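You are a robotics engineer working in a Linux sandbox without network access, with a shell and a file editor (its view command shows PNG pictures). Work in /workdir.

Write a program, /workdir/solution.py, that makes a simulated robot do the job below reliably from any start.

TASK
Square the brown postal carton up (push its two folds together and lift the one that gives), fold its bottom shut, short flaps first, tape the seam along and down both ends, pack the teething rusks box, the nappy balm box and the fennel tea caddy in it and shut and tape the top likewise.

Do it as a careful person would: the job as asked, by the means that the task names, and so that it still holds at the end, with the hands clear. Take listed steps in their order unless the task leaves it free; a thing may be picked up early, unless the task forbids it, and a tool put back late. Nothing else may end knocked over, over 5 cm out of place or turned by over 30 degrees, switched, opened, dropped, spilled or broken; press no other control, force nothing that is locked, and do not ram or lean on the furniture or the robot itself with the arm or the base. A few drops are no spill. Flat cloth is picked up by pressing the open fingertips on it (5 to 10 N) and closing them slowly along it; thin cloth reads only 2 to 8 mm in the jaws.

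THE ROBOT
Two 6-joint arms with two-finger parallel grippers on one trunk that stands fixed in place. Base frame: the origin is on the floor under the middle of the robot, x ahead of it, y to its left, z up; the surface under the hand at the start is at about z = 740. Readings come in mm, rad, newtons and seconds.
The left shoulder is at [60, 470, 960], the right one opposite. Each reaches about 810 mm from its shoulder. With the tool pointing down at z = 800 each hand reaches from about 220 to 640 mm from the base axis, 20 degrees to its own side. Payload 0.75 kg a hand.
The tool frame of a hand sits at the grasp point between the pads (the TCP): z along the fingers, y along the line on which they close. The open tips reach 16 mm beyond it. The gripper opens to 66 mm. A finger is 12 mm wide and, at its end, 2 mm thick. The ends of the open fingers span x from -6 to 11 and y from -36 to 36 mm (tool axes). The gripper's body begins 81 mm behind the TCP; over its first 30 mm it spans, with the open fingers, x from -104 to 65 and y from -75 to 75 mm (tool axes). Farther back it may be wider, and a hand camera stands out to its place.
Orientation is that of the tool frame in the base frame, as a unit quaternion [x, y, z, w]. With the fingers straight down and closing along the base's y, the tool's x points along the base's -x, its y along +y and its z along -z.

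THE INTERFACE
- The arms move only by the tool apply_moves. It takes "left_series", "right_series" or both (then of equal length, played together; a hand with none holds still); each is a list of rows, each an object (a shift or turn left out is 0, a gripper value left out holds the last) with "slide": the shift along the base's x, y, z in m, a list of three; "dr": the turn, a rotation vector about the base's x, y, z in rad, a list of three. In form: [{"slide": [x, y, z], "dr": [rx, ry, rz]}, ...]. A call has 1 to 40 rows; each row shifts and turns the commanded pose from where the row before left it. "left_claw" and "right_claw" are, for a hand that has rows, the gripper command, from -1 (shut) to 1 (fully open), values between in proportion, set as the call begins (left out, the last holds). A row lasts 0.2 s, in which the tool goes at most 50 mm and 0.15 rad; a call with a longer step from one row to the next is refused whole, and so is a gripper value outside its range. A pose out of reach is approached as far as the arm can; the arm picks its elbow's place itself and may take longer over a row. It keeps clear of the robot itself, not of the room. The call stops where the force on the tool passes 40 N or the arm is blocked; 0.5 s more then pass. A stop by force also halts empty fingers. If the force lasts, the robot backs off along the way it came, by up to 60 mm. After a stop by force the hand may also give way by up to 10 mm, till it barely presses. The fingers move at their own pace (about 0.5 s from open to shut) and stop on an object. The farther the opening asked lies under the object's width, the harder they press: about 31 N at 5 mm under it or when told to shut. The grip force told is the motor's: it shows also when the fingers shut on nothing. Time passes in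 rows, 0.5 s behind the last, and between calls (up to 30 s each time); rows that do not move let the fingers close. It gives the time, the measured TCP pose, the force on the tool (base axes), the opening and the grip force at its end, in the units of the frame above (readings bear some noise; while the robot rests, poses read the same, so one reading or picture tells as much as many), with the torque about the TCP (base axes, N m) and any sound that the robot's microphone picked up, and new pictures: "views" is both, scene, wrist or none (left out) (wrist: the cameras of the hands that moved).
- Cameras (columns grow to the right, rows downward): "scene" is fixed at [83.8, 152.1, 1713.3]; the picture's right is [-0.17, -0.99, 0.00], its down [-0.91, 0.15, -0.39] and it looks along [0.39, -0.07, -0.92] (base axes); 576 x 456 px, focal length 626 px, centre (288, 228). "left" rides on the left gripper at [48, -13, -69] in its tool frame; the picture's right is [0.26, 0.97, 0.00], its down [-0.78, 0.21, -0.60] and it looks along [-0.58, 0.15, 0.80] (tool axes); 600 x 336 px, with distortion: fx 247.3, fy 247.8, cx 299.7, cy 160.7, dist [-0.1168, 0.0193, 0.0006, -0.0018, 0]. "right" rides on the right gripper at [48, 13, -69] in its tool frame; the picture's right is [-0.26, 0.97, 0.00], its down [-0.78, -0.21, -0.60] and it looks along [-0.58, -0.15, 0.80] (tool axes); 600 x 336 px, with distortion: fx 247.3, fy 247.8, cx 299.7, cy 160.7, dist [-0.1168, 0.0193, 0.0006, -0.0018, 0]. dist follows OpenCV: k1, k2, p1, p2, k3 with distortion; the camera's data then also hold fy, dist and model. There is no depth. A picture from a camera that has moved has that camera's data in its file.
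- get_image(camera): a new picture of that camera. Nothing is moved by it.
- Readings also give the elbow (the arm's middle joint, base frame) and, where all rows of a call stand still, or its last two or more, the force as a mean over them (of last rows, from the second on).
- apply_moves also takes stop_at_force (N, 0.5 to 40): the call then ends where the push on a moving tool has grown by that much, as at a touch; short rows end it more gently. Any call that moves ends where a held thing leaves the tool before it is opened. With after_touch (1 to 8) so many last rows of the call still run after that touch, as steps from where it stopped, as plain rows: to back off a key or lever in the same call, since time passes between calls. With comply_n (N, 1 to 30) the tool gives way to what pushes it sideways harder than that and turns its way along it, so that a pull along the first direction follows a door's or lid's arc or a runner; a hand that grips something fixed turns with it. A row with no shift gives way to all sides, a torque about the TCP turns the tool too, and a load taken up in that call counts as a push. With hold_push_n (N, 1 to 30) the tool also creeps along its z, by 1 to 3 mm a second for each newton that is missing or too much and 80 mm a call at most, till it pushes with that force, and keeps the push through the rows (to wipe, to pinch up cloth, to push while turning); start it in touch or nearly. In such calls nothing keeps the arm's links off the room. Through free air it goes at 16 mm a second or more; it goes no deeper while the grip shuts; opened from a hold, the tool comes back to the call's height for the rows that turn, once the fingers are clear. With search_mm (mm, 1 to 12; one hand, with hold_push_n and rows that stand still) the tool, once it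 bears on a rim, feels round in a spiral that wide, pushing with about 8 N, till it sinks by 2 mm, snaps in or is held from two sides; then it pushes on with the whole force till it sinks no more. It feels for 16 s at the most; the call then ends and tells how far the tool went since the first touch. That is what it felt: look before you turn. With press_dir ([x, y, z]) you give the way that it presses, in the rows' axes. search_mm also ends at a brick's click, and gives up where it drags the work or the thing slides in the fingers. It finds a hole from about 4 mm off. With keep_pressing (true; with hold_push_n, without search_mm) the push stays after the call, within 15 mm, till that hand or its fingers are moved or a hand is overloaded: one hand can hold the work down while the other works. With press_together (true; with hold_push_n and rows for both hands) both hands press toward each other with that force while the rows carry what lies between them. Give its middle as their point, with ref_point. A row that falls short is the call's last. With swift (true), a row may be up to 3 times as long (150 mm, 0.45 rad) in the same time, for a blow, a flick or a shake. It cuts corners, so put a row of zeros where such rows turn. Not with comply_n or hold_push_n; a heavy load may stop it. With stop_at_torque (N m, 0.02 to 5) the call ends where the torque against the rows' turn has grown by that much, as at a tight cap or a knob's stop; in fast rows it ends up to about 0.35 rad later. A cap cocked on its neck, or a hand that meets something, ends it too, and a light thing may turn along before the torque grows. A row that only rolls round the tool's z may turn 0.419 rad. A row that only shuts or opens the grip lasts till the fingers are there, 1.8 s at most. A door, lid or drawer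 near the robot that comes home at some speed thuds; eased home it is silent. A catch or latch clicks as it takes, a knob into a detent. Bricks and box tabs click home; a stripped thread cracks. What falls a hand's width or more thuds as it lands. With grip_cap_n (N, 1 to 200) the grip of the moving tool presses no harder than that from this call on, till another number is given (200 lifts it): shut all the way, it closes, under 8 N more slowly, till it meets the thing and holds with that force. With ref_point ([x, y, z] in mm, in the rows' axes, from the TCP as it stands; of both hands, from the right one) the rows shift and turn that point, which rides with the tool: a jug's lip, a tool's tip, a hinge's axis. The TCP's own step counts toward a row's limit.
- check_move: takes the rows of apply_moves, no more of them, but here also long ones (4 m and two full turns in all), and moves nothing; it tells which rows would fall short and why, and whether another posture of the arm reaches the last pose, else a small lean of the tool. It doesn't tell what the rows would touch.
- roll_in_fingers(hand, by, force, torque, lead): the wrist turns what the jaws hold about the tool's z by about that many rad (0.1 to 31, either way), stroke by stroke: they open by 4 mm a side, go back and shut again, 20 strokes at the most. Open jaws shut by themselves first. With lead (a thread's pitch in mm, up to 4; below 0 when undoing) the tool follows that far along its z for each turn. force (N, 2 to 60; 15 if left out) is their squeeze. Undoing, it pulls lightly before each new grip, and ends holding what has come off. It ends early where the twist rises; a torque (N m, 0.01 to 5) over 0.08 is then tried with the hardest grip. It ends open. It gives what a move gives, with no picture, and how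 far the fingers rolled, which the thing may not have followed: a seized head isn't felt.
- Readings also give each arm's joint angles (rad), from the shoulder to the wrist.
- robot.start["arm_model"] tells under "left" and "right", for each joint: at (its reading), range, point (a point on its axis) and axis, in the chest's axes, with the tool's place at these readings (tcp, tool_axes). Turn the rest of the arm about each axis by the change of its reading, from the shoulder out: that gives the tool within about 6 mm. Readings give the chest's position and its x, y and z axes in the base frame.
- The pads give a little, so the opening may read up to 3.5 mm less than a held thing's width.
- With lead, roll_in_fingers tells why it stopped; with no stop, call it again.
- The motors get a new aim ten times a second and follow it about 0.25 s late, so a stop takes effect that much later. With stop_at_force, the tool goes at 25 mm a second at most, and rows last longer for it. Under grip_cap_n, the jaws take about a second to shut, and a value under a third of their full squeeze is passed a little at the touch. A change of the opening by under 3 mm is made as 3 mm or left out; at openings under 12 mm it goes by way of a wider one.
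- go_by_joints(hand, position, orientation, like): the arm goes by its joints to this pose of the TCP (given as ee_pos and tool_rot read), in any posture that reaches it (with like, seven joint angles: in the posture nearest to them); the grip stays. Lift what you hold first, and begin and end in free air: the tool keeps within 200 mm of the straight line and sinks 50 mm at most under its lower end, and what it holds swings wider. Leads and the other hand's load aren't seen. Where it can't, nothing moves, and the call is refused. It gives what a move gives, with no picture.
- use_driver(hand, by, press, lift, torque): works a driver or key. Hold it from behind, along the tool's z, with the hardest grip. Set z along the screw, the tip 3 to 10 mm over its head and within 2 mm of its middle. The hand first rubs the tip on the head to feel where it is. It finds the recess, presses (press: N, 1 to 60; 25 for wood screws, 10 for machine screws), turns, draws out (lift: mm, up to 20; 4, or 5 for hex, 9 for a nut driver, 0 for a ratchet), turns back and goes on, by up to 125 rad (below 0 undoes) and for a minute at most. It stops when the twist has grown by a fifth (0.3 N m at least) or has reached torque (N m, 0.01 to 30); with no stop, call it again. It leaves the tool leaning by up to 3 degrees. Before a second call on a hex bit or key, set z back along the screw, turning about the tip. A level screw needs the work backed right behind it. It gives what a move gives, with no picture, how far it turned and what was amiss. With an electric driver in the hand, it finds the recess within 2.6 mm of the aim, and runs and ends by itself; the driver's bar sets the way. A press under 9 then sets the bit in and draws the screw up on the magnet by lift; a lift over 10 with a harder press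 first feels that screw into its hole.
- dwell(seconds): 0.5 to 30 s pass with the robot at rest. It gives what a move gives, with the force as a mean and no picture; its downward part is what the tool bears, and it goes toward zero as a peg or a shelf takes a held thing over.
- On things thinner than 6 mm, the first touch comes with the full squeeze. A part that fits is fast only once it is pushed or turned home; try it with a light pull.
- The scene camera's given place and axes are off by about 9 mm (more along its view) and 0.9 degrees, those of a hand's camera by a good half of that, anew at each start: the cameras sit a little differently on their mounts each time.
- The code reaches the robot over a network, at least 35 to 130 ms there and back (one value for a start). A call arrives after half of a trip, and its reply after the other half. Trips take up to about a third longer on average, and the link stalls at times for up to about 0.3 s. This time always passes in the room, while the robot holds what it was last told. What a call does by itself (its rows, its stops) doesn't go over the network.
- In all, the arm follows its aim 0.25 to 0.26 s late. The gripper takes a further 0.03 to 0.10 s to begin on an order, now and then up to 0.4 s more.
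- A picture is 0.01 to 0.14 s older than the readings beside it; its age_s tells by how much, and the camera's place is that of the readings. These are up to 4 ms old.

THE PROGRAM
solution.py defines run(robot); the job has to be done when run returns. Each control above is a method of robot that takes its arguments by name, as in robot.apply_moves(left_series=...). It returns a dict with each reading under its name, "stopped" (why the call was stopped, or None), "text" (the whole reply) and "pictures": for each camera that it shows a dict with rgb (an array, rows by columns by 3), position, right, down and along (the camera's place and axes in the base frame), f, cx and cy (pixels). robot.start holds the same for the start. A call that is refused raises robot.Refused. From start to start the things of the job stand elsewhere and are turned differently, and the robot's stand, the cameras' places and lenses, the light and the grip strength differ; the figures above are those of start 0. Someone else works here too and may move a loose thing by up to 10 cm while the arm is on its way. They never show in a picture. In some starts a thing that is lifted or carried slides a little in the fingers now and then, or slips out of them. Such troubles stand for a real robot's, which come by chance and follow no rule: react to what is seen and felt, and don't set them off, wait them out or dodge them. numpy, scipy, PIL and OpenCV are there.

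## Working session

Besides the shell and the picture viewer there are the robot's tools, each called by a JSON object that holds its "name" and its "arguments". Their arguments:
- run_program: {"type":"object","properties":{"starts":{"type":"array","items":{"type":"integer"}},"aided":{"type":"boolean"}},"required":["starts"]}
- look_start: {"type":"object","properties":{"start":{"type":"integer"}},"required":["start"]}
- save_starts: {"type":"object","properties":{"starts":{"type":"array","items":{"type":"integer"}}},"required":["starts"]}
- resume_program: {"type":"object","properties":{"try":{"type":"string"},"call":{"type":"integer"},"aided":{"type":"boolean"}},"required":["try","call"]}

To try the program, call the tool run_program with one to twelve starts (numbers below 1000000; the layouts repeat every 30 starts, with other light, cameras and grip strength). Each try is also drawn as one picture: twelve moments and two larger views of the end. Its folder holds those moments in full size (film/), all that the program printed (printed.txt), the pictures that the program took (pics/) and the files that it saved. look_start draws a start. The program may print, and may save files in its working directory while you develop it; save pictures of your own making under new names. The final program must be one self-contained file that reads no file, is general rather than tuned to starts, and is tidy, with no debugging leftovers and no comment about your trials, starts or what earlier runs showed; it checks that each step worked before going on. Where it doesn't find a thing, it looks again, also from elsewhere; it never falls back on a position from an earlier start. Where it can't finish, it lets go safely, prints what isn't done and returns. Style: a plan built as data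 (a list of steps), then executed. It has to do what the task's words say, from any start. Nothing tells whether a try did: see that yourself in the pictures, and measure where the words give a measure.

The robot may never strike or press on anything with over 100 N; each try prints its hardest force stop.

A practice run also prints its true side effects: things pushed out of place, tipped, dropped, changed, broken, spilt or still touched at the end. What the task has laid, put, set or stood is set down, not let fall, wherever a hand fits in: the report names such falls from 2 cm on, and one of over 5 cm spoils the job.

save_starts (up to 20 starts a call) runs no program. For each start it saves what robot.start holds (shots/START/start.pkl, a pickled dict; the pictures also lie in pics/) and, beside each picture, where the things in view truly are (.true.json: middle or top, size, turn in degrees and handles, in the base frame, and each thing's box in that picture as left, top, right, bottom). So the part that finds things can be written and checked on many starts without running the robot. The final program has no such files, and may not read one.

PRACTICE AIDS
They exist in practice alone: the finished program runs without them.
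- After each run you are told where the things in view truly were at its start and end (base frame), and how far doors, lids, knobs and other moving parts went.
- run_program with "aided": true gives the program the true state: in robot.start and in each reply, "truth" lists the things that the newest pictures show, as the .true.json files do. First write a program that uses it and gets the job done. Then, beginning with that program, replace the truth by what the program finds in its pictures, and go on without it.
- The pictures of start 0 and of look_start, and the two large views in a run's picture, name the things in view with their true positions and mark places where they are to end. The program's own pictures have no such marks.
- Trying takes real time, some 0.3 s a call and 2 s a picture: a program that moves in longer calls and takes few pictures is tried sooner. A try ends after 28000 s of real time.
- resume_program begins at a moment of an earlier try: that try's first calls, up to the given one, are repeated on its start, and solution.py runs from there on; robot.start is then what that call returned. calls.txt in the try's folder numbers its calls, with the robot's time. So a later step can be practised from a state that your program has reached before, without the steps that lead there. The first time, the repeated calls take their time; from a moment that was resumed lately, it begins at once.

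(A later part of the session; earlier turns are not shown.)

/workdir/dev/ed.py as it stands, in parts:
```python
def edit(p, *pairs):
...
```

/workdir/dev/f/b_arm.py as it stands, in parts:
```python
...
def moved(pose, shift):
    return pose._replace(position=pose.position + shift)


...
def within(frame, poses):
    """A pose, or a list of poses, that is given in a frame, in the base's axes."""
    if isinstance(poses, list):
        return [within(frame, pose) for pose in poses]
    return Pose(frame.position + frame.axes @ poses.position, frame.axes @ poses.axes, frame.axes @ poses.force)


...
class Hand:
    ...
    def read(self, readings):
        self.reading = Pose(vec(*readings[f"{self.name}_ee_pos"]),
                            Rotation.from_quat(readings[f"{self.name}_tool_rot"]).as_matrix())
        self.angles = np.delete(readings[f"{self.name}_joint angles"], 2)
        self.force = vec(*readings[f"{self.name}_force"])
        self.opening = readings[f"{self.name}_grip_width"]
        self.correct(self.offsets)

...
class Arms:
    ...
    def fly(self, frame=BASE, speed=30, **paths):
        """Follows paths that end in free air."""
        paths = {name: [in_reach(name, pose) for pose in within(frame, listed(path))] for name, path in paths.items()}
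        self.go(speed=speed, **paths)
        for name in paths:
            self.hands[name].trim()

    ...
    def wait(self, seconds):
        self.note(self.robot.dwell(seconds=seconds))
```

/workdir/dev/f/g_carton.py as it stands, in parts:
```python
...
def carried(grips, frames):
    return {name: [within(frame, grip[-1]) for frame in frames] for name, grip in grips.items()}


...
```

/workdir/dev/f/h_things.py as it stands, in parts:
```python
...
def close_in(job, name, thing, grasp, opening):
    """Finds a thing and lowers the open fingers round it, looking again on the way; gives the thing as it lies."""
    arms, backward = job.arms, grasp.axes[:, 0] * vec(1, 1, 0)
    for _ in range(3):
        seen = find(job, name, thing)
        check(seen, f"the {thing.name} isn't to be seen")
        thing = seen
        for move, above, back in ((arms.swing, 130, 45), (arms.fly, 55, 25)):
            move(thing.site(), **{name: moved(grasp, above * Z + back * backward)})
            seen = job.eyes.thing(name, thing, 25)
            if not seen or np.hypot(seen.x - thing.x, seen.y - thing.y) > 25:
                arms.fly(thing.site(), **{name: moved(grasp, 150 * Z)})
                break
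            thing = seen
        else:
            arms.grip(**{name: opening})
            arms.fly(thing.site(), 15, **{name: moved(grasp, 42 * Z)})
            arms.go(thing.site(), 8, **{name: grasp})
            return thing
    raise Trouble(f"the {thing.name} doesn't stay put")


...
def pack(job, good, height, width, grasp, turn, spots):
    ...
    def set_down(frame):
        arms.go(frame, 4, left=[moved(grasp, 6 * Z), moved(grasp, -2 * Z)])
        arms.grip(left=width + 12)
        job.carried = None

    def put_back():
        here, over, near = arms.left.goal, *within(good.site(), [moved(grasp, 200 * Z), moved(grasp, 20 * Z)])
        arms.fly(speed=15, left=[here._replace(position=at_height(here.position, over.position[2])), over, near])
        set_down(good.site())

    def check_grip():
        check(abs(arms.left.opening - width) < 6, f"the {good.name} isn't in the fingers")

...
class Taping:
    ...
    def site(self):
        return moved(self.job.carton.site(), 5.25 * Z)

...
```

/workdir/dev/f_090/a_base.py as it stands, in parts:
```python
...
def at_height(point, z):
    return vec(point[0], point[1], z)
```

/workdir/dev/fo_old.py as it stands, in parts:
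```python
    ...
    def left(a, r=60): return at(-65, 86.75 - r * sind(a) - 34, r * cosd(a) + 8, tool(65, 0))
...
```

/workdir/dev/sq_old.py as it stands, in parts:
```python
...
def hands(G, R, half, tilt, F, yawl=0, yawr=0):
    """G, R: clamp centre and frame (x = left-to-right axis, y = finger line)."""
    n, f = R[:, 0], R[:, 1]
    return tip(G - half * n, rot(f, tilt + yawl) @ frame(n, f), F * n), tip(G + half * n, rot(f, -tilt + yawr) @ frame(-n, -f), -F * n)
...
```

```bash
cd /workdir; cat > /tmp/e.py <<'E'
exec(open('dev/ed.py').read())
edit('dev/f/h_things.py',
'''        here, over, near = arms.left.goal, *within(good.site(), [moved(grasp, 200 * Z), moved(grasp, 20 * Z)])
        arms.fly(speed=15, left=[here._replace(position=at_height(here.position, over.position[2])), over, near])
        set_down(good.site())
''','''        here, over = arms.left.goal, within(good.site(), moved(grasp, 200 * Z))
        arms.fly(speed=15, left=[here._replace(position=at_height(here.position, over.position[2])), over])
        check_grip()
        arms.fly(good.site(), 15, left=moved(grasp, 20 * Z))
        set_down(good.site())
''')
edit('dev/f/g_carton.py',
'''        for _ in range(3):
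            if self.carried and self.arms.hands[self.carried.hand].opening > 10:
                with suppress(*self.mishaps):
                    self.carried.put_back()
        self.carried = None
''','''        for _ in range(3):
            self.arms.wait(1)
            if self.carried and self.arms.hands[self.carried.hand].opening > 10:
                with suppress(*self.mishaps):
                    self.carried.put_back()
        self.carried = None
''')
E
python3 /tmp/e.py; dev/B; cp -r dev/f dev/f_095
```

```text
(no output)
```

{"name": "run_program", "arguments": {"starts": [91,92,93,94,95,96,97,98,99,100,101,102], "aided": true}}

```text
start 91: the program ran to its end; ended at 1123 s after 583 calls; force stops 0; side effects: none; picture: runs/095_start91/film.png
truly, at the start (base frame, mm): brown postal carton middle [381.0, 5.0, 742.0], turned -86.0 degrees; teething rusks box middle [516.0, 367.0, 779.0], turned -68.0 degrees; brown postal carton inside top [337.0, 2.0, 828.0], turned -86.0 degrees; nappy balm box middle [354.0, 302.0, 761.0], turned -64.0 degrees; fennel tea caddy middle [436.0, 334.0, 780.0], turned -68.0 degrees; brown postal carton left bottom flap middle [289.0, 34.0, 749.0], turned to 0.0 degrees (shut 90.0, open 0.0); brown postal carton front bottom flap middle [288.0, -1.0, 742.0], turned to 0.0 degrees (shut 90.0, open 0.0); brown postal carton left wall middle [379.0, 40.0, 749.0], turned to 2.0 degrees (shut 90.0, open 0.0); brown postal carton back bottom flap middle [300.0, -171.0, 752.0], turned to 0.0 degrees (shut 90.0, open 0.0); brown postal carton back wall middle [393.0, -164.0, 752.0], turned to 178.0 degrees (shut 90.0, open 0.0); brown postal carton left top flap middle [468.0, 47.0, 749.0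], turned to 0.0 degrees (shut 90.0, open 0.0); brown postal carton front top flap middle [475.0, 12.0, 742.0], turned to 0.0 degrees (shut 90.0, open 0.0); cream goods tray middle [437.0, 335.0, 747.0], turned -68.0 degrees; brown postal carton back top flap middle [487.0, -158.0, 752.0], turned to 0.0 degrees (shut 90.0, open 0.0)
truly, at the end (base frame, mm): brown postal carton middle [365.0, 18.0, 792.0], turned 13.0 degrees; cream goods tray middle [437.0, 335.0, 747.0], turned -68.0 degrees; red tape gun middle [476.0, -386.0, 769.0], turned 27.0 degrees; brown postal carton back wall middle [404.0, -151.0, 792.0], turned to 90.2 degrees (shut 90.0, open 0.0); brown postal carton back top flap middle [394.0, -109.0, 843.0], turned to 89.9 degrees (shut 90.0, open 0.0); brown postal carton left top flap middle [308.0, -83.0, 839.0], turned to 90.0 degrees (shut 90.0, open 0.0); brown postal carton left wall middle [266.0, -93.0, 792.0], turned to 89.8 degrees (shut 90.0, open 0.0); brown postal carton front top flap middle [375.0, -24.0, 843.0], turned to 90.3 degrees (shut 90.0, open 0.0); brown postal carton right top flap middle [462.0, -49.0, 835.0], turned to 95.8 degrees (shut 90.0, open 0.0); brown postal carton right wall middle [504.0, -40.0, 792.0], turned to 89.8 degrees (shut 90.0, open 0.0)
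truly, parts that move: brown postal carton left bottom flap turns from 90 (shut) to 0 (open) degrees: 0 at the start, -0.1 to 157.4 on the way, 89.8 at the end; brown postal carton front bottom flap turns from 90 (shut) to 0 (open) degrees: 0 at the start, -30.5 to 90.9 on the way, 90 at the end; brown postal carton left wall turns from 90 (shut) to 0 (open) degrees: 2 at the start, 2 to 135 on the way, 89.8 at the end; brown postal carton back bottom flap turns from 90 (shut) to 0 (open) degrees: 0 at the start, -32.6 to 90.9 on the way, 90.1 at the end; brown postal carton back wall turns from 90 (shut) to 0 (open) degrees: 178 at the start, 45 to 178 on the way, 90.2 at the end; brown postal carton left top flap turns from 90 (shut) to 0 (open) degrees: 0 at the start, 0 to 92.8 on the way, 90 at the end; brown postal carton front top flap turns from 90 (shut) to 0 (open) degrees: 0 at the start, -52.3 to 90.3 on the way, 90.3 at the end; brown postal carton back top flap turns from 90 (shut) to 0 (open) degrees: 0 at the start, -49.8 to 90.4 on the way, 89.9 at the end
The carton is packed and taped.

start 92: the program ran to its end; ended at 1101 s after 570 calls; force stops 0; side effects: none; picture: runs/095_start92/film.png
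truly, at the start (base frame, mm): brown postal carton middle [388.0, 53.0, 742.0], turned -91.0 degrees; teething rusks box middle [503.0, 275.0, 779.0], turned -88.0 degrees; brown postal carton inside top [343.0, 53.0, 828.0], turned -91.0 degrees; nappy balm box middle [328.0, 270.0, 761.0], turned -84.0 degrees; fennel tea caddy middle [416.0, 272.0, 780.0], turned -88.0 degrees; brown postal carton back wall middle [385.0, -117.0, 752.0], turned to 178.0 degrees (shut 90.0, open 0.0); brown postal carton front bottom flap middle [294.0, 54.0, 742.0], turned to 0.0 degrees (shut 90.0, open 0.0); brown postal carton back bottom flap middle [291.0, -116.0, 752.0], turned to 0.0 degrees (shut 90.0, open 0.0); brown postal carton left wall middle [389.0, 88.0, 749.0], turned to 2.0 degrees (shut 90.0, open 0.0); brown postal carton left bottom flap middle [299.0, 89.0, 749.0], turned to 0.0 degrees (shut 90.0, open 0.0); brown postal carton front top flap middle [482.0, 51.0, 742.0], turned to 0.0 degrees (shut 90.0, open 0.0); brown postal carton back top flap middle [479.0, -119.0, 752.0], turned to 0.0 degrees (shut 90.0, open 0.0); brown postal carton left top flap middle [478.0, 86.0, 749.0], turned to 0.0 degrees (shut 90.0, open 0.0); cream goods tray middle [418.0, 273.0, 747.0], turned -88.0 degrees; red tape gun middle [427.0, -332.0, 769.0], turned 17.0 degrees; postal carton leaflet middle [767.0, 99.0, 873.0], turned -78.0 degrees
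truly, at the end (base frame, mm): brown postal carton middle [362.0, 17.0, 792.0], turned 13.0 degrees; red tape gun middle [435.0, -337.0, 769.0], turned 20.0 degrees; cream goods tray middle [418.0, 273.0, 747.0], turned -88.0 degrees; brown postal carton back wall middle [407.0, -151.0, 792.0], turned to 91.9 degrees (shut 90.0, open 0.0); brown postal carton back top flap middle [397.0, -109.0, 843.0], turned to 89.9 degrees (shut 90.0, open 0.0); brown postal carton left top flap middle [308.0, -84.0, 839.0], turned to 90.0 degrees (shut 90.0, open 0.0); brown postal carton left wall middle [266.0, -95.0, 792.0], turned to 88.1 degrees (shut 90.0, open 0.0); brown postal carton front top flap middle [372.0, -25.0, 843.0], turned to 90.3 degrees (shut 90.0, open 0.0); brown postal carton right top flap middle [461.0, -50.0, 835.0], turned to 95.0 degrees (shut 90.0, open 0.0); brown postal carton right wall middle [503.0, -38.0, 792.0], turned to 88.1 degrees (shut 90.0, open 0.0)
truly, parts that move: brown postal carton back wall turns from 90 (shut) to 0 (open) degrees: 178 at the start, 48.4 to 178 on the way, 91.9 at the end; brown postal carton front bottom flap turns from 90 (shut) to 0 (open) degrees: 0 at the start, -33.4 to 90.5 on the way, 90.1 at the end; brown postal carton back bottom flap turns from 90 (shut) to 0 (open) degrees: 0 at the start, -33.3 to 90.4 on the way, 90.1 at the end; brown postal carton left wall turns from 90 (shut) to 0 (open) degrees: 2 at the start, 2 to 131.6 on the way, 88.1 at the end; brown postal carton left bottom flap turns from 90 (shut) to 0 (open) degrees: 0 at the start, 0 to 157 on the way, 89.8 at the end; brown postal carton front top flap turns from 90 (shut) to 0 (open) degrees: 0 at the start, -51.2 to 90.3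 on the way, 90.3 at the end; brown postal carton back top flap turns from 90 (shut) to 0 (open) degrees: 0 at the start, -50 to 90.4 on the way, 89.9 at the end; brown postal carton left top flap turns from 90 (shut) to 0 (open) degrees: 0 at the start, -1.3 to 93.4 on the way, 90 at the end
The carton is packed and taped.

start 93: the program ran to its end; ended at 1184 s after 635 calls; force stops 0; side effects: none; picture: runs/095_start93/film.png
truly, at the start (base frame, mm): brown postal carton middle [441.0, 16.0, 742.0], turned -91.0 degrees; teething rusks box middle [494.0, 307.0, 779.0], turned -87.0 degrees; brown postal carton inside top [397.0, 17.0, 828.0], turned -91.0 degrees; nappy balm box middle [319.0, 299.0, 761.0], turned -83.0 degrees; fennel tea caddy middle [407.0, 303.0, 780.0], turned -87.0 degrees; brown postal carton left bottom flap middle [352.0, 53.0, 749.0], turned to 0.0 degrees (shut 90.0, open 0.0); brown postal carton front bottom flap middle [348.0, 17.0, 742.0], turned to 0.0 degrees (shut 90.0, open 0.0); brown postal carton back bottom flap middle [345.0, -152.0, 752.0], turned to 0.0 degrees (shut 90.0, open 0.0); brown postal carton left wall middle [442.0, 51.0, 749.0], turned to 2.0 degrees (shut 90.0, open 0.0); cream goods tray middle [409.0, 303.0, 747.0], turned -87.0 degrees; brown postal carton back wall middle [439.0, -154.0, 752.0], turned to 178.0 degrees (shut 90.0, open 0.0); brown postal carton left top flap middle [532.0, 50.0, 749.0], turned to 0.0 degrees (shut 90.0, open 0.0); brown postal carton front top flap middle [535.0, 15.0, 742.0], turned to 0.0 degrees (shut 90.0, open 0.0); brown postal carton back top flap middle [533.0, -155.0, 752.0], turned to 0.0 degrees (shut 90.0, open 0.0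)
truly, at the end (base frame, mm): brown postal carton middle [368.0, 11.0, 792.0], turned 11.0 degrees; cream goods tray middle [409.0, 303.0, 747.0], turned -87.0 degrees; red tape gun middle [464.0, -413.0, 769.0], turned 30.0 degrees; brown postal carton back wall middle [408.0, -158.0, 792.0], turned to 92.3 degrees (shut 90.0, open 0.0); brown postal carton back top flap middle [399.0, -115.0, 843.0], turned to 89.9 degrees (shut 90.0, open 0.0); brown postal carton left top flap middle [310.0, -87.0, 839.0], turned to 90.0 degrees (shut 90.0, open 0.0); brown postal carton left wall middle [268.0, -97.0, 792.0], turned to 87.7 degrees (shut 90.0, open 0.0); brown postal carton front top flap middle [376.0, -31.0, 843.0], turned to 90.3 degrees (shut 90.0, open 0.0); brown postal carton right top flap middle [465.0, -59.0, 835.0], turned to 96.0 degrees (shut 90.0, open 0.0); brown postal carton right wall middle [507.0, -50.0, 792.0], turned to 87.7 degrees (shut 90.0, open 0.0)
truly, parts that move: brown postal carton left bottom flap turns from 90 (shut) to 0 (open) degrees: 0 at the start, -1.6 to 157.3 on the way, 89.8 at the end; brown postal carton front bottom flap turns from 90 (shut) to 0 (open) degrees: 0 at the start, -30.8 to 90.4 on the way, 90.1 at the end; brown postal carton back bottom flap turns from 90 (shut) to 0 (open) degrees: 0 at the start, -31.6 to 90.4 on the way, 90 at the end; brown postal carton left wall turns from 90 (shut) to 0 (open) degrees: 2 at the start, 2 to 135 on the way, 87.7 at the end; brown postal carton back wall turns from 90 (shut) to 0 (open) degrees: 178 at the start, 45 to 178 on the way, 92.3 at the end; brown postal carton left top flap turns from 90 (shut) to 0 (open) degrees: 0 at the start, 0 to 91.3 on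 the way, 90 at the end; brown postal carton front top flap turns from 90 (shut) to 0 (open) degrees: 0 at the start, -51.7 to 90.3 on the way, 90.3 at the end; brown postal carton back top flap turns from 90 (shut) to 0 (open) degrees: 0 at the start, -52.3 to 90.4 on the way, 89.9 at the end
Trying to square the carton up: the fingers met nothing.
The carton is packed and taped.

start 94: the program ran to its end; ended at 1086 s after 577 calls; force stops 0; side effects: none; picture: runs/095_start94/film.png
truly, at the start (base frame, mm): brown postal carton middle [378.0, 7.0, 742.0], turned -82.0 degrees; teething rusks box middle [567.0, 294.0, 779.0], turned -104.0 degrees; brown postal carton inside top [334.0, 1.0, 828.0], turned -82.0 degrees; nappy balm box middle [397.0, 336.0, 761.0], turned -100.0 degrees; fennel tea caddy middle [483.0, 315.0, 780.0], turned -104.0 degrees; brown postal carton left bottom flap middle [284.0, 29.0, 749.0], turned to 0.0 degrees (shut 90.0, open 0.0); brown postal carton front bottom flap middle [285.0, -6.0, 742.0], turned to 0.0 degrees (shut 90.0, open 0.0); brown postal carton left wall middle [373.0, 42.0, 749.0], turned to 2.0 degrees (shut 90.0, open 0.0); brown postal carton back bottom flap middle [310.0, -174.0, 752.0], turned to 0.0 degrees (shut 90.0, open 0.0); cream goods tray middle [485.0, 314.0, 747.0], turned -104.0 degrees; brown postal carton back wall middle [403.0, -161.0, 752.0], turned to 178.0 degrees (shut 90.0, open 0.0); brown postal carton left top flap middle [462.0, 55.0, 749.0], turned to 0.0 degrees (shut 90.0, open 0.0); brown postal carton front top flap middle [471.0, 21.0, 742.0], turned to 0.0 degrees (shut 90.0, open 0.0); brown postal carton back top flap middle [496.0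, -147.0, 752.0], turned to 0.0 degrees (shut 90.0, open 0.0)
truly, at the end (base frame, mm): brown postal carton middle [366.0, 15.0, 792.0], turned 12.0 degrees; cream goods tray middle [485.0, 314.0, 747.0], turned -104.0 degrees; brown postal carton back wall middle [409.0, -153.0, 792.0], turned to 92.2 degrees (shut 90.0, open 0.0); brown postal carton back top flap middle [400.0, -111.0, 843.0], turned to 89.9 degrees (shut 90.0, open 0.0); brown postal carton left top flap middle [310.0, -84.0, 839.0], turned to 90.0 degrees (shut 90.0, open 0.0); brown postal carton left wall middle [268.0, -95.0, 792.0], turned to 87.8 degrees (shut 90.0, open 0.0); red tape gun middle [558.0, -425.0, 769.0], turned 3.0 degrees; brown postal carton front top flap middle [375.0, -27.0, 843.0], turned to 90.3 degrees (shut 90.0, open 0.0); brown postal carton right top flap middle [465.0, -54.0, 835.0], turned to 95.7 degrees (shut 90.0, open 0.0); brown postal carton right wall middle [507.0, -43.0, 792.0], turned to 87.8 degrees (shut 90.0, open 0.0)
truly, parts that move: brown postal carton left bottom flap turns from 90 (shut) to 0 (open) degrees: 0 at the start, -0.6 to 157.1 on the way, 89.8 at the end; brown postal carton front bottom flap turns from 90 (shut) to 0 (open) degrees: 0 at the start, -32.1 to 90.4 on the way, 90.1 at the end; brown postal carton left wall turns from 90 (shut) to 0 (open) degrees: 2 at the start, 2 to 135 on the way, 87.8 at the end; brown postal carton back bottom flap turns from 90 (shut) to 0 (open) degrees: 0 at the start, -32.2 to 90.5 on the way, 90 at the end; brown postal carton back wall turns from 90 (shut) to 0 (open) degrees: 178 at the start, 45 to 178 on the way, 92.2 at the end; brown postal carton left top flap turns from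 90 (shut) to 0 (open) degrees: 0 at the start, 0 to 94.3 on the way, 90 at the end; brown postal carton front top flap turns from 90 (shut) to 0 (open) degrees: 0 at the start, -50 to 90.3 on the way, 90.3 at the end; brown postal carton back top flap turns from 90 (shut) to 0 (open) degrees: 0 at the start, -50.8 to 90.4 on the way, 89.9 at the end
The carton is packed and taped.

start 95: the program ran to its end; ended at 1177 s after 607 calls; force stops 0; side effects: none; picture: runs/095_start95/film.png
truly, at the start (base frame, mm): brown postal carton middle [446.0, 0.0, 742.0], turned -89.0 degrees; teething rusks box middle [556.0, 310.0, 779.0], turned -95.0 degrees; brown postal carton inside top [401.0, -1.0, 828.0], turned -89.0 degrees; nappy balm box middle [382.0, 325.0, 761.0], turned -91.0 degrees; fennel tea caddy middle [469.0, 317.0, 780.0], turned -95.0 degrees; brown postal carton left bottom flap middle [355.0, 33.0, 749.0], turned to 0.0 degrees (shut 90.0, open 0.0); brown postal carton front bottom flap middle [352.0, -2.0, 742.0], turned to 0.0 degrees (shut 90.0, open 0.0); cream goods tray middle [471.0, 317.0, 747.0], turned -95.0 degrees; brown postal carton back bottom flap middle [356.0, -172.0, 752.0], turned to 0.0 degrees (shut 90.0, open 0.0); brown postal carton left wall middle [445.0, 35.0, 749.0], turned to 2.0 degrees (shut 90.0, open 0.0); brown postal carton back wall middle [450.0, -170.0, 752.0], turned to 178.0 degrees (shut 90.0, open 0.0); brown postal carton left top flap middle [535.0, 38.0, 749.0], turned to 0.0 degrees (shut 90.0, open 0.0); brown postal carton front top flap middle [540.0, 3.0, 742.0], turned to 0.0 degrees (shut 90.0, open 0.0); brown postal carton back top flap middle [544.0, -167.0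, 752.0], turned to 0.0 degrees (shut 90.0, open 0.0)
truly, at the end (base frame, mm): cream goods tray middle [471.0, 317.0, 747.0], turned -95.0 degrees; brown postal carton back wall middle [405.0, -155.0, 792.0], turned to 89.7 degrees (shut 90.0, open 0.0); brown postal carton back top flap middle [396.0, -113.0, 843.0], turned to 89.9 degrees (shut 90.0, open 0.0); brown postal carton left top flap middle [310.0, -88.0, 839.0], turned to 90.0 degrees (shut 90.0, open 0.0); red tape gun middle [540.0, -413.0, 769.0], turned 15.0 degrees; brown postal carton left wall middle [268.0, -97.0, 792.0], turned to 90.3 degrees (shut 90.0, open 0.0); brown postal carton front top flap middle [378.0, -28.0, 843.0], turned to 90.3 degrees (shut 90.0, open 0.0); brown postal carton right top flap middle [464.0, -53.0, 834.0], turned to 97.0 degrees (shut 90.0, open 0.0)
truly, parts that move: brown postal carton left bottom flap turns from 90 (shut) to 0 (open) degrees: 0 at the start, 0 to 157.9 on the way, 89.8 at the end; brown postal carton front bottom flap turns from 90 (shut) to 0 (open) degrees: 0 at the start, -32.9 to 90.9 on the way, 90.1 at the end; brown postal carton back bottom flap turns from 90 (shut) to 0 (open) degrees: 0 at the start, -33.3 to 90.8 on the way, 90 at the end; brown postal carton left wall turns from 90 (shut) to 0 (open) degrees: 2 at the start, 2 to 134.7 on the way, 90.3 at the end; brown postal carton back wall turns from 90 (shut) to 0 (open) degrees: 178 at the start, 45.3 to 178 on the way, 89.7 at the end; brown postal carton left top flap turns from 90 (shut) to 0 (open) degrees: 0 at the start, 0 to 94.4 on the way, 90 at the end; brown postal carton front top flap turns from 90 (shut) to 0 (open) degrees: 0 at the start, -51.7 to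 90.3 on the way, 90.3 at the end; brown postal carton back top flap turns from 90 (shut) to 0 (open) degrees: 0 at the start, -50.9 to 90.4 on the way, 89.9 at the end
Trying to pack the nappy balm box: stopped in row 8 (left hand): the held thing left the tool; the commanded pose is now the measured one.
The carton is packed and taped.

start 96: the program ran to its end; ended at 1108 s after 569 calls; force stops 0; side effects: none; picture: runs/095_start96/film.png
truly, at the start (base frame, mm): brown postal carton middle [406.0, -2.0, 742.0], turned -76.0 degrees; teething rusks box middle [555.0, 277.0, 779.0], turned -92.0 degrees; brown postal carton inside top [363.0, -13.0, 828.0], turned -76.0 degrees; nappy balm box middle [380.0, 282.0, 761.0], turned -88.0 degrees; fennel tea caddy middle [468.0, 279.0, 780.0], turned -92.0 degrees; brown postal carton front bottom flap middle [315.0, -25.0, 742.0], turned to 0.0 degrees (shut 90.0, open 0.0); brown postal carton left bottom flap middle [310.0, 10.0, 749.0], turned to 0.0 degrees (shut 90.0, open 0.0); brown postal carton back bottom flap middle [356.0, -190.0, 752.0], turned to 0.0 degrees (shut 90.0, open 0.0); brown postal carton left wall middle [398.0, 32.0, 749.0], turned to 2.0 degrees (shut 90.0, open 0.0); brown postal carton back wall middle [447.0, -167.0, 752.0], turned to 178.0 degrees (shut 90.0, open 0.0); brown postal carton front top flap middle [497.0, 20.0, 742.0], turned to 0.0 degrees (shut 90.0, open 0.0); brown postal carton left top flap middle [485.0, 53.0, 749.0], turned to 0.0 degrees (shut 90.0, open 0.0); brown postal carton back top flap middle [538.0, -145.0, 752.0], turned to 0.0 degrees (shut 90.0, open 0.0); cream goods tray middle [470.0, 279.0, 747.0], turned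 -92.0 degrees; red tape gun middle [452.0, -404.0, 769.0], turned -16.0 degrees
truly, at the end (base frame, mm): red tape gun middle [458.0, -404.0, 769.0], turned -16.0 degrees; cream goods tray middle [470.0, 279.0, 747.0], turned -92.0 degrees; brown postal carton back wall middle [406.0, -149.0, 792.0], turned to 92.2 degrees (shut 90.0, open 0.0); brown postal carton back top flap middle [396.0, -107.0, 843.0], turned to 89.9 degrees (shut 90.0, open 0.0); brown postal carton left top flap middle [306.0, -83.0, 839.0], turned to 90.0 degrees (shut 90.0, open 0.0); brown postal carton left wall middle [264.0, -95.0, 792.0], turned to 87.8 degrees (shut 90.0, open 0.0); brown postal carton front top flap middle [369.0, -24.0, 843.0], turned to 90.3 degrees (shut 90.0, open 0.0); brown postal carton right top flap middle [460.0, -49.0, 835.0], turned to 95.6 degrees (shut 90.0, open 0.0); brown postal carton right wall middle [501.0, -37.0, 792.0], turned to 87.8 degrees (shut 90.0, open 0.0)
truly, parts that move: brown postal carton front bottom flap turns from 90 (shut) to 0 (open) degrees: 0 at the start, -32.9 to 90.5 on the way, 90.1 at the end; brown postal carton left bottom flap turns from 90 (shut) to 0 (open) degrees: 0 at the start, -0.1 to 159.4 on the way, 89.8 at the end; brown postal carton back bottom flap turns from 90 (shut) to 0 (open) degrees: 0 at the start, -33.6 to 90.5 on the way, 90 at the end; brown postal carton left wall turns from 90 (shut) to 0 (open) degrees: 2 at the start, 2 to 131.5 on the way, 87.8 at the end; brown postal carton back wall turns from 90 (shut) to 0 (open) degrees: 178 at the start, 48.5 to 178 on the way, 92.2 at the end; brown postal carton front top flap turns from 90 (shut) to 0 (open) degrees: 0 at the start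, -50 to 90.3 on the way, 90.3 at the end; brown postal carton left top flap turns from 90 (shut) to 0 (open) degrees: 0 at the start, -1.2 to 94 on the way, 90 at the end; brown postal carton back top flap turns from 90 (shut) to 0 (open) degrees: 0 at the start, -52.2 to 90.4 on the way, 89.9 at the end
The carton is packed and taped.

start 97: the program ran to its end; ended at 1100 s after 572 calls; force stops 0; side effects: none; picture: runs/095_start97/film.png
truly, at the start (base frame, mm): brown postal carton middle [397.0, 63.0, 742.0], turned -88.0 degrees; teething rusks box middle [491.0, 322.0, 779.0], turned -88.0 degrees; brown postal carton inside top [353.0, 61.0, 828.0], turned -88.0 degrees; nappy balm box middle [316.0, 317.0, 761.0], turned -84.0 degrees; fennel tea caddy middle [404.0, 319.0, 780.0], turned -88.0 degrees; brown postal carton front bottom flap middle [303.0, 59.0, 742.0], turned to 0.0 degrees (shut 90.0, open 0.0); brown postal carton left bottom flap middle [306.0, 95.0, 749.0], turned to 0.0 degrees (shut 90.0, open 0.0); brown postal carton back bottom flap middle [310.0, -110.0, 752.0], turned to 0.0 degrees (shut 90.0, open 0.0); brown postal carton left wall middle [396.0, 98.0, 749.0], turned to 2.0 degrees (shut 90.0, open 0.0); brown postal carton back wall middle [403.0, -107.0, 752.0], turned to 178.0 degrees (shut 90.0, open 0.0); brown postal carton left top flap middle [486.0, 101.0, 749.0], turned to 0.0 degrees (shut 90.0, open 0.0); brown postal carton front top flap middle [491.0, 66.0, 742.0], turned to 0.0 degrees (shut 90.0, open 0.0); cream goods tray middle [406.0, 319.0, 747.0], turned -88.0 degrees; brown postal carton back top flap middle [497.0, -104.0, 752.0], turned to 0.0 degrees (shut 90.0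, open 0.0)
truly, at the end (base frame, mm): brown postal carton middle [364.0, 18.0, 792.0], turned 13.0 degrees; cream goods tray middle [406.0, 319.0, 747.0], turned -88.0 degrees; red tape gun middle [468.0, -425.0, 769.0], turned -10.0 degrees; brown postal carton back wall middle [408.0, -150.0, 792.0], turned to 92.2 degrees (shut 90.0, open 0.0); brown postal carton back top flap middle [399.0, -108.0, 843.0], turned to 89.9 degrees (shut 90.0, open 0.0); brown postal carton left top flap middle [309.0, -82.0, 839.0], turned to 90.0 degrees (shut 90.0, open 0.0); brown postal carton left wall middle [267.0, -93.0, 792.0], turned to 87.8 degrees (shut 90.0, open 0.0); brown postal carton front top flap middle [373.0, -24.0, 843.0], turned to 90.3 degrees (shut 90.0, open 0.0); brown postal carton right top flap middle [463.0, -51.0, 835.0], turned to 95.4 degrees (shut 90.0, open 0.0); brown postal carton right wall middle [505.0, -40.0, 792.0], turned to 87.8 degrees (shut 90.0, open 0.0)
truly, parts that move: brown postal carton front bottom flap turns from 90 (shut) to 0 (open) degrees: 0 at the start, -32.5 to 90.4 on the way, 90.1 at the end; brown postal carton left bottom flap turns from 90 (shut) to 0 (open) degrees: 0 at the start, -0.6 to 156.9 on the way, 89.8 at the end; brown postal carton back bottom flap turns from 90 (shut) to 0 (open) degrees: 0 at the start, -32.9 to 90.4 on the way, 90 at the end; brown postal carton left wall turns from 90 (shut) to 0 (open) degrees: 2 at the start, 2 to 130.8 on the way, 87.8 at the end; brown postal carton back wall turns from 90 (shut) to 0 (open) degrees: 178 at the start, 49.2 to 178 on the way, 92.2 at the end; brown postal carton left top flap turns from 90 (shut) to 0 (open) degrees: 0 at the start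, -1.5 to 93.7 on the way, 90 at the end; brown postal carton front top flap turns from 90 (shut) to 0 (open) degrees: 0 at the start, -50.5 to 90.3 on the way, 90.3 at the end; brown postal carton back top flap turns from 90 (shut) to 0 (open) degrees: 0 at the start, -52.3 to 90.4 on the way, 89.9 at the end
The carton is packed and taped.

start 98: the program ran to its end; ended at 1097 s after 578 calls; force stops 0; side effects: none; picture: runs/095_start98/film.png
truly, at the start (base frame, mm): brown postal carton middle [434.0, 19.0, 742.0], turned -74.0 degrees; teething rusks box middle [552.0, 276.0, 779.0], turned -96.0 degrees; brown postal carton inside top [391.0, 6.0, 828.0], turned -74.0 degrees; nappy balm box middle [378.0, 293.0, 761.0], turned -92.0 degrees; fennel tea caddy middle [465.0, 284.0, 780.0], turned -96.0 degrees; brown postal carton front bottom flap middle [344.0, -8.0, 742.0], turned to 0.0 degrees (shut 90.0, open 0.0); brown postal carton back bottom flap middle [392.0, -171.0, 752.0], turned to 0.0 degrees (shut 90.0, open 0.0); brown postal carton left bottom flap middle [338.0, 27.0, 749.0], turned to 0.0 degrees (shut 90.0, open 0.0); brown postal carton back wall middle [482.0, -144.0, 752.0], turned to 178.0 degrees (shut 90.0, open 0.0); brown postal carton left wall middle [424.0, 52.0, 749.0], turned to 2.0 degrees (shut 90.0, open 0.0); brown postal carton front top flap middle [524.0, 45.0, 742.0], turned to 0.0 degrees (shut 90.0, open 0.0); brown postal carton back top flap middle [572.0, -118.0, 752.0], turned to 0.0 degrees (shut 90.0, open 0.0); cream goods tray middle [467.0, 284.0, 747.0], turned -96.0 degrees; brown postal carton left top flap middle [510.0, 78.0, 749.0], turned to 0.0 degrees (shut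 90.0, open 0.0); red tape gun middle [405.0, -388.0, 769.0], turned 32.0 degrees; postal carton leaflet middle [758.0, -88.0, 873.0], turned -80.0 degrees
truly, at the end (base frame, mm): brown postal carton middle [365.0, 14.0, 792.0], turned 12.0 degrees; red tape gun middle [411.0, -385.0, 769.0], turned 32.0 degrees; cream goods tray middle [467.0, 284.0, 747.0], turned -96.0 degrees; brown postal carton back wall middle [408.0, -155.0, 792.0], turned to 92.2 degrees (shut 90.0, open 0.0); brown postal carton back top flap middle [399.0, -112.0, 843.0], turned to 89.9 degrees (shut 90.0, open 0.0); brown postal carton left top flap middle [310.0, -86.0, 839.0], turned to 90.0 degrees (shut 90.0, open 0.0); brown postal carton left wall middle [268.0, -97.0, 792.0], turned to 87.8 degrees (shut 90.0, open 0.0); brown postal carton front top flap middle [374.0, -29.0, 843.0], turned to 90.3 degrees (shut 90.0, open 0.0); brown postal carton right top flap middle [464.0, -55.0, 835.0], turned to 95.5 degrees (shut 90.0, open 0.0)
truly, parts that move: brown postal carton front bottom flap turns from 90 (shut) to 0 (open) degrees: 0 at the start, -33.1 to 90.4 on the way, 90.1 at the end; brown postal carton back bottom flap turns from 90 (shut) to 0 (open) degrees: 0 at the start, -33.6 to 90.5 on the way, 90.1 at the end; brown postal carton left bottom flap turns from 90 (shut) to 0 (open) degrees: 0 at the start, -0.3 to 157.3 on the way, 89.8 at the end; brown postal carton back wall turns from 90 (shut) to 0 (open) degrees: 178 at the start, 45 to 178 on the way, 92.2 at the end; brown postal carton left wall turns from 90 (shut) to 0 (open) degrees: 2 at the start, 2 to 135 on the way, 87.8 at the end; brown postal carton front top flap turns from 90 (shut)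 to 0 (open) degrees: 0 at the start, -51.6 to 90.3 on the way, 90.3 at the end; brown postal carton back top flap turns from 90 (shut) to 0 (open) degrees: 0 at the start, -50.7 to 90.4 on the way, 89.9 at the end; brown postal carton left top flap turns from 90 (shut) to 0 (open) degrees: 0 at the start, -0.5 to 94.5 on the way, 90 at the end
The carton is packed and taped.

start 99: the program ran to its end; ended at 1145 s after 591 calls; force stops 0; side effects: none; picture: runs/095_start99/film.png
truly, at the start (base frame, mm): brown postal carton middle [406.0, 2.0, 742.0], turned -69.0 degrees; teething rusks box middle [574.0, 266.0, 779.0], turned -96.0 degrees; brown postal carton inside top [364.0, -14.0, 828.0], turned -69.0 degrees; nappy balm box middle [400.0, 284.0, 761.0], turned -92.0 degrees; fennel tea caddy middle [488.0, 275.0, 780.0], turned -96.0 degrees; brown postal carton front bottom flap middle [318.0, -31.0, 742.0], turned to 0.0 degrees (shut 90.0, open 0.0); brown postal carton left bottom flap middle [309.0, 3.0, 749.0], turned to 0.0 degrees (shut 90.0, open 0.0); brown postal carton back bottom flap middle [378.0, -190.0, 752.0], turned to 0.0 degrees (shut 90.0, open 0.0); brown postal carton left wall middle [393.0, 35.0, 749.0], turned to 2.0 degrees (shut 90.0, open 0.0); brown postal carton back wall middle [466.0, -157.0, 752.0], turned to 178.0 degrees (shut 90.0, open 0.0); brown postal carton left top flap middle [477.0, 67.0, 749.0], turned to 0.0 degrees (shut 90.0, open 0.0); brown postal carton front top flap middle [493.0, 36.0, 742.0], turned to 0.0 degrees (shut 90.0, open 0.0); brown postal carton back top flap middle [554.0, -123.0, 752.0], turned to 0.0 degrees (shut 90.0, open 0.0); cream goods tray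 middle [490.0, 275.0, 747.0], turned -96.0 degrees; red tape gun middle [559.0, -392.0, 769.0], turned 22.0 degrees
truly, at the end (base frame, mm): brown postal carton middle [357.0, 17.0, 792.0], turned 13.0 degrees; brown postal carton back wall middle [401.0, -151.0, 792.0], turned to 92.1 degrees (shut 90.0, open 0.0); brown postal carton back top flap middle [391.0, -109.0, 843.0], turned to 89.9 degrees (shut 90.0, open 0.0); cream goods tray middle [490.0, 275.0, 747.0], turned -96.0 degrees; brown postal carton left top flap middle [301.0, -83.0, 839.0], turned to 90.0 degrees (shut 90.0, open 0.0); brown postal carton left wall middle [260.0, -94.0, 792.0], turned to 87.9 degrees (shut 90.0, open 0.0); red tape gun middle [567.0, -389.0, 769.0], turned 22.0 degrees; brown postal carton front top flap middle [366.0, -25.0, 843.0], turned to 90.3 degrees (shut 90.0, open 0.0); brown postal carton right top flap middle [456.0, -51.0, 835.0], turned to 95.1 degrees (shut 90.0, open 0.0); brown postal carton right wall middle [497.0, -40.0, 792.0], turned to 87.9 degrees (shut 90.0, open 0.0)
truly, parts that move: brown postal carton front bottom flap turns from 90 (shut) to 0 (open) degrees: 0 at the start, -31.2 to 90.5 on the way, 90.1 at the end; brown postal carton left bottom flap turns from 90 (shut) to 0 (open) degrees: 0 at the start, -1.2 to 157.3 on the way, 89.8 at the end; brown postal carton back bottom flap turns from 90 (shut) to 0 (open) degrees: 0 at the start, -32.5 to 90.4 on the way, 90.1 at the end; brown postal carton left wall turns from 90 (shut) to 0 (open) degrees: 2 at the start, 2 to 130 on the way, 87.9 at the end; brown postal carton back wall turns from 90 (shut) to 0 (open) degrees: 178 at the start, 50 to 178 on the way, 92.1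 at the end; brown postal carton left top flap turns from 90 (shut) to 0 (open) degrees: 0 at the start, -0.9 to 93.4 on the way, 90 at the end; brown postal carton front top flap turns from 90 (shut) to 0 (open) degrees: 0 at the start, -53.2 to 90.3 on the way, 90.3 at the end; brown postal carton back top flap turns from 90 (shut) to 0 (open) degrees: 0 at the start, -52 to 90.3 on the way, 89.9 at the end
The carton is packed and taped.

start 100: the program ran to its end; ended at 1090 s after 565 calls; force stops 0; side effects: none; picture: runs/095_start100/film.png
truly, at the start (base frame, mm): brown postal carton middle [418.0, 31.0, 742.0], turned -75.0 degrees; teething rusks box middle [473.0, 301.0, 779.0], turned -91.0 degrees; brown postal carton inside top [375.0, 19.0, 828.0], turned -75.0 degrees; nappy balm box middle [298.0, 304.0, 761.0], turned -87.0 degrees; fennel tea caddy middle [386.0, 302.0, 780.0], turned -91.0 degrees; brown postal carton left bottom flap middle [322.0, 41.0, 749.0], turned to 0.0 degrees (shut 90.0, open 0.0); brown postal carton front bottom flap middle [328.0, 6.0, 742.0], turned to 0.0 degrees (shut 90.0, open 0.0); brown postal carton left wall middle [409.0, 65.0, 749.0], turned to 2.0 degrees (shut 90.0, open 0.0); brown postal carton back bottom flap middle [372.0, -158.0, 752.0], turned to 0.0 degrees (shut 90.0, open 0.0); brown postal carton back wall middle [463.0, -133.0, 752.0], turned to 178.0 degrees (shut 90.0, open 0.0); brown postal carton left top flap middle [496.0, 88.0, 749.0], turned to 0.0 degrees (shut 90.0, open 0.0); brown postal carton front top flap middle [509.0, 55.0, 742.0], turned to 0.0 degrees (shut 90.0, open 0.0); cream goods tray middle [388.0, 302.0, 747.0], turned -91.0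 degrees; brown postal carton back top flap middle [553.0, -109.0, 752.0], turned to 0.0 degrees (shut 90.0, open 0.0)
truly, at the end (base frame, mm): brown postal carton middle [359.0, 16.0, 792.0], turned 13.0 degrees; cream goods tray middle [388.0, 302.0, 747.0], turned -91.0 degrees; red tape gun middle [461.0, -378.0, 769.0], turned -8.0 degrees; brown postal carton back wall middle [405.0, -152.0, 792.0], turned to 92.2 degrees (shut 90.0, open 0.0); brown postal carton back top flap middle [395.0, -110.0, 843.0], turned to 89.9 degrees (shut 90.0, open 0.0); brown postal carton left top flap middle [305.0, -85.0, 839.0], turned to 90.0 degrees (shut 90.0, open 0.0); brown postal carton left wall middle [264.0, -96.0, 792.0], turned to 87.8 degrees (shut 90.0, open 0.0); brown postal carton front top flap middle [369.0, -26.0, 843.0], turned to 90.3 degrees (shut 90.0, open 0.0); brown postal carton right top flap middle [460.0, -52.0, 835.0], turned to 95.8 degrees (shut 90.0, open 0.0); brown postal carton right wall middle [501.0, -40.0, 792.0], turned to 87.8 degrees (shut 90.0, open 0.0)
truly, parts that move: brown postal carton left bottom flap turns from 90 (shut) to 0 (open) degrees: 0 at the start, 0 to 158.4 on the way, 89.8 at the end; brown postal carton front bottom flap turns from 90 (shut) to 0 (open) degrees: 0 at the start, -32 to 90.4 on the way, 90.1 at the end; brown postal carton left wall turns from 90 (shut) to 0 (open) degrees: 2 at the start, 2 to 131.5 on the way, 87.8 at the end; brown postal carton back bottom flap turns from 90 (shut) to 0 (open) degrees: 0 at the start, -33.6 to 90.5 on the way, 90 at the end; brown postal carton back wall turns from 90 (shut) to 0 (open) degrees: 178 at the start, 48.5 to 178 on the way, 92.2 at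 the end; brown postal carton left top flap turns from 90 (shut) to 0 (open) degrees: 0 at the start, -0.4 to 94.8 on the way, 90 at the end; brown postal carton front top flap turns from 90 (shut) to 0 (open) degrees: 0 at the start, -51.1 to 90.3 on the way, 90.3 at the end; brown postal carton back top flap turns from 90 (shut) to 0 (open) degrees: 0 at the start, -51 to 90.4 on the way, 89.9 at the end
The carton is packed and taped.

start 101: the program ran to its end; ended at 1169 s after 595 calls; force stops 0; side effects: none; picture: runs/095_start101/film.png
truly, at the start (base frame, mm): teething rusks box middle [513.0, 284.0, 779.0], turned -95.0 degrees; brown postal carton inside top [407.0, 29.0, 828.0], turned -108.0 degrees; nappy balm box middle [339.0, 300.0, 761.0], turned -91.0 degrees; fennel tea caddy middle [426.0, 292.0, 780.0], turned -95.0 degrees; brown postal carton front bottom flap middle [361.0, 44.0, 742.0], turned to 0.0 degrees (shut 90.0, open 0.0); brown postal carton back bottom flap middle [308.0, -118.0, 752.0], turned to 0.0 degrees (shut 90.0, open 0.0); brown postal carton left bottom flap middle [375.0, 76.0, 749.0], turned to 0.0 degrees (shut 90.0, open 0.0); brown postal carton back wall middle [397.0, -147.0, 752.0], turned to 178.0 degrees (shut 90.0, open 0.0); brown postal carton left wall middle [461.0, 48.0, 749.0], turned to 2.0 degrees (shut 90.0, open 0.0); brown postal carton right bottom flap middle [300.0, -152.0, 745.0], turned to -0.0 degrees (shut 90.0, open 0.0); brown postal carton right wall middle [386.0, -180.0, 745.0], turned to 2.0 degrees (shut 90.0, open 0.0); brown postal carton front top flap middle [539.0, -15.0, 742.0], turned to 0.0 degrees (shut 90.0, open 0.0); brown postal carton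 back top flap middle [486.0, -176.0, 752.0], turned to 0.0 degrees (shut 90.0, open 0.0); brown postal carton left top flap middle [546.0, 20.0, 749.0], turned to 0.0 degrees (shut 90.0, open 0.0); brown postal carton right top flap middle [471.0, -208.0, 745.0], turned to -0.0 degrees (shut 90.0, open 0.0); cream goods tray middle [428.0, 292.0, 747.0], turned -95.0 degrees
truly, at the end (base frame, mm): red tape gun middle [425.0, -432.0, 769.0], turned -13.0 degrees; cream goods tray middle [428.0, 292.0, 747.0], turned -95.0 degrees; brown postal carton back wall middle [404.0, -156.0, 792.0], turned to 92.2 degrees (shut 90.0, open 0.0); brown postal carton back top flap middle [395.0, -114.0, 843.0], turned to 89.9 degrees (shut 90.0, open 0.0); brown postal carton left top flap middle [305.0, -88.0, 839.0], turned to 90.0 degrees (shut 90.0, open 0.0); brown postal carton left wall middle [263.0, -99.0, 792.0], turned to 87.8 degrees (shut 90.0, open 0.0); brown postal carton front top flap middle [369.0, -30.0, 843.0], turned to 90.3 degrees (shut 90.0, open 0.0); brown postal carton right top flap middle [459.0, -56.0, 836.0], turned to 94.6 degrees (shut 90.0, open 0.0); brown postal carton right wall middle [501.0, -45.0, 792.0], turned to 87.8 degrees (shut 90.0, open 0.0)
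truly, parts that move: brown postal carton front bottom flap turns from 90 (shut) to 0 (open) degrees: 0 at the start, -33.8 to 90.4 on the way, 90.1 at the end; brown postal carton back bottom flap turns from 90 (shut) to 0 (open) degrees: 0 at the start, -33.3 to 90.4 on the way, 90 at the end; brown postal carton left bottom flap turns from 90 (shut) to 0 (open) degrees: 0 at the start, 0 to 157.9 on the way, 89.8 at the end; brown postal carton back wall turns from 90 (shut) to 0 (open) degrees: 178 at the start, 45.3 to 178 on the way, 92.2 at the end; brown postal carton left wall turns from 90 (shut) to 0 (open) degrees: 2 at the start, 2 to 134.7 on the way, 87.8 at the end; brown postal carton right bottom flap turns from 90 (shut) to 0 (open) degrees: -0 at the start, -0 to 155.3 on the way, 89.8 at the end; brown postal carton right wall turns from 90 (shut) to 0 (open) degrees: 2 at the start, 2 to 134.7 on the way, 87.8 at the end; brown postal carton front top flap turns from 90 (shut) to 0 (open) degrees: 0 at the start, -51.1 to 90.3 on the way, 90.3 at the end
Trying to tip the carton over: the carton isn't to be seen as expected.
The carton is packed and taped.

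start 102: the program ran to its end; ended at 1141 s after 601 calls; force stops 0; side effects: none; picture: runs/095_start102/film.png
truly, at the start (base frame, mm): brown postal carton middle [459.0, 12.0, 742.0], turned -97.0 degrees; teething rusks box middle [496.0, 339.0, 779.0], turned -68.0 degrees; brown postal carton inside top [415.0, 18.0, 828.0], turned -97.0 degrees; nappy balm box middle [334.0, 275.0, 761.0], turned -64.0 degrees; fennel tea caddy middle [416.0, 307.0, 780.0], turned -68.0 degrees; brown postal carton back bottom flap middle [346.0, -145.0, 752.0], turned to 0.0 degrees (shut 90.0, open 0.0); brown postal carton front bottom flap middle [366.0, 23.0, 742.0], turned to 0.0 degrees (shut 90.0, open 0.0); brown postal carton left bottom flap middle [374.0, 58.0, 749.0], turned to 0.0 degrees (shut 90.0, open 0.0); brown postal carton back wall middle [439.0, -156.0, 752.0], turned to 178.0 degrees (shut 90.0, open 0.0); brown postal carton left wall middle [463.0, 47.0, 749.0], turned to 2.0 degrees (shut 90.0, open 0.0); cream goods tray middle [417.0, 308.0, 747.0], turned -68.0 degrees; brown postal carton back top flap middle [532.0, -168.0, 752.0], turned to 0.0 degrees (shut 90.0, open 0.0); brown postal carton front top flap middle [552.0, 1.0, 742.0], turned to 0.0 degrees (shut 90.0, open 0.0); brown postal carton left top flap middle [553.0, 36.0, 749.0], turned to 0.0 degrees (shut 90.0, open 0.0); red tape gun middle [396.0, -389.0, 769.0], turned 12.0 degrees
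truly, at the end (base frame, mm): red tape gun middle [412.0, -387.0, 769.0], turned 11.0 degrees; cream goods tray middle [417.0, 308.0, 747.0], turned -68.0 degrees; brown postal carton back wall middle [398.0, -151.0, 792.0], turned to 92.1 degrees (shut 90.0, open 0.0); brown postal carton back top flap middle [388.0, -109.0, 843.0], turned to 89.9 degrees (shut 90.0, open 0.0); brown postal carton left top flap middle [299.0, -83.0, 839.0], turned to 90.0 degrees (shut 90.0, open 0.0); brown postal carton left wall middle [257.0, -94.0, 792.0], turned to 87.9 degrees (shut 90.0, open 0.0); brown postal carton front top flap middle [363.0, -25.0, 843.0], turned to 90.3 degrees (shut 90.0, open 0.0); brown postal carton right top flap middle [453.0, -51.0, 835.0], turned to 95.2 degrees (shut 90.0, open 0.0); brown postal carton right wall middle [495.0, -41.0, 792.0], turned to 87.9 degrees (shut 90.0, open 0.0)
truly, parts that move: brown postal carton back bottom flap turns from 90 (shut) to 0 (open) degrees: 0 at the start, -31.9 to 90.4 on the way, 90.1 at the end; brown postal carton front bottom flap turns from 90 (shut) to 0 (open) degrees: 0 at the start, -31.2 to 90.4 on the way, 90.1 at the end; brown postal carton left bottom flap turns from 90 (shut) to 0 (open) degrees: 0 at the start, -0.8 to 157.2 on the way, 89.8 at the end; brown postal carton back wall turns from 90 (shut) to 0 (open) degrees: 178 at the start, 49.1 to 178 on the way, 92.1 at the end; brown postal carton left wall turns from 90 (shut) to 0 (open) degrees: 2 at the start, 2 to 130.9 on the way, 87.9 at the end; brown postal carton back top flap turns from 90 (shut) to 0 (open) degrees: 0 at the start, -50.5 to 90.4 on the way, 89.9 at the end; brown postal carton front top flap turns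 from 90 (shut) to 0 (open) degrees: 0 at the start, -48.6 to 90.3 on the way, 90.3 at the end; brown postal carton left top flap turns from 90 (shut) to 0 (open) degrees: 0 at the start, -1.1 to 95.4 on the way, 90 at the end
The carton is packed and taped.
```

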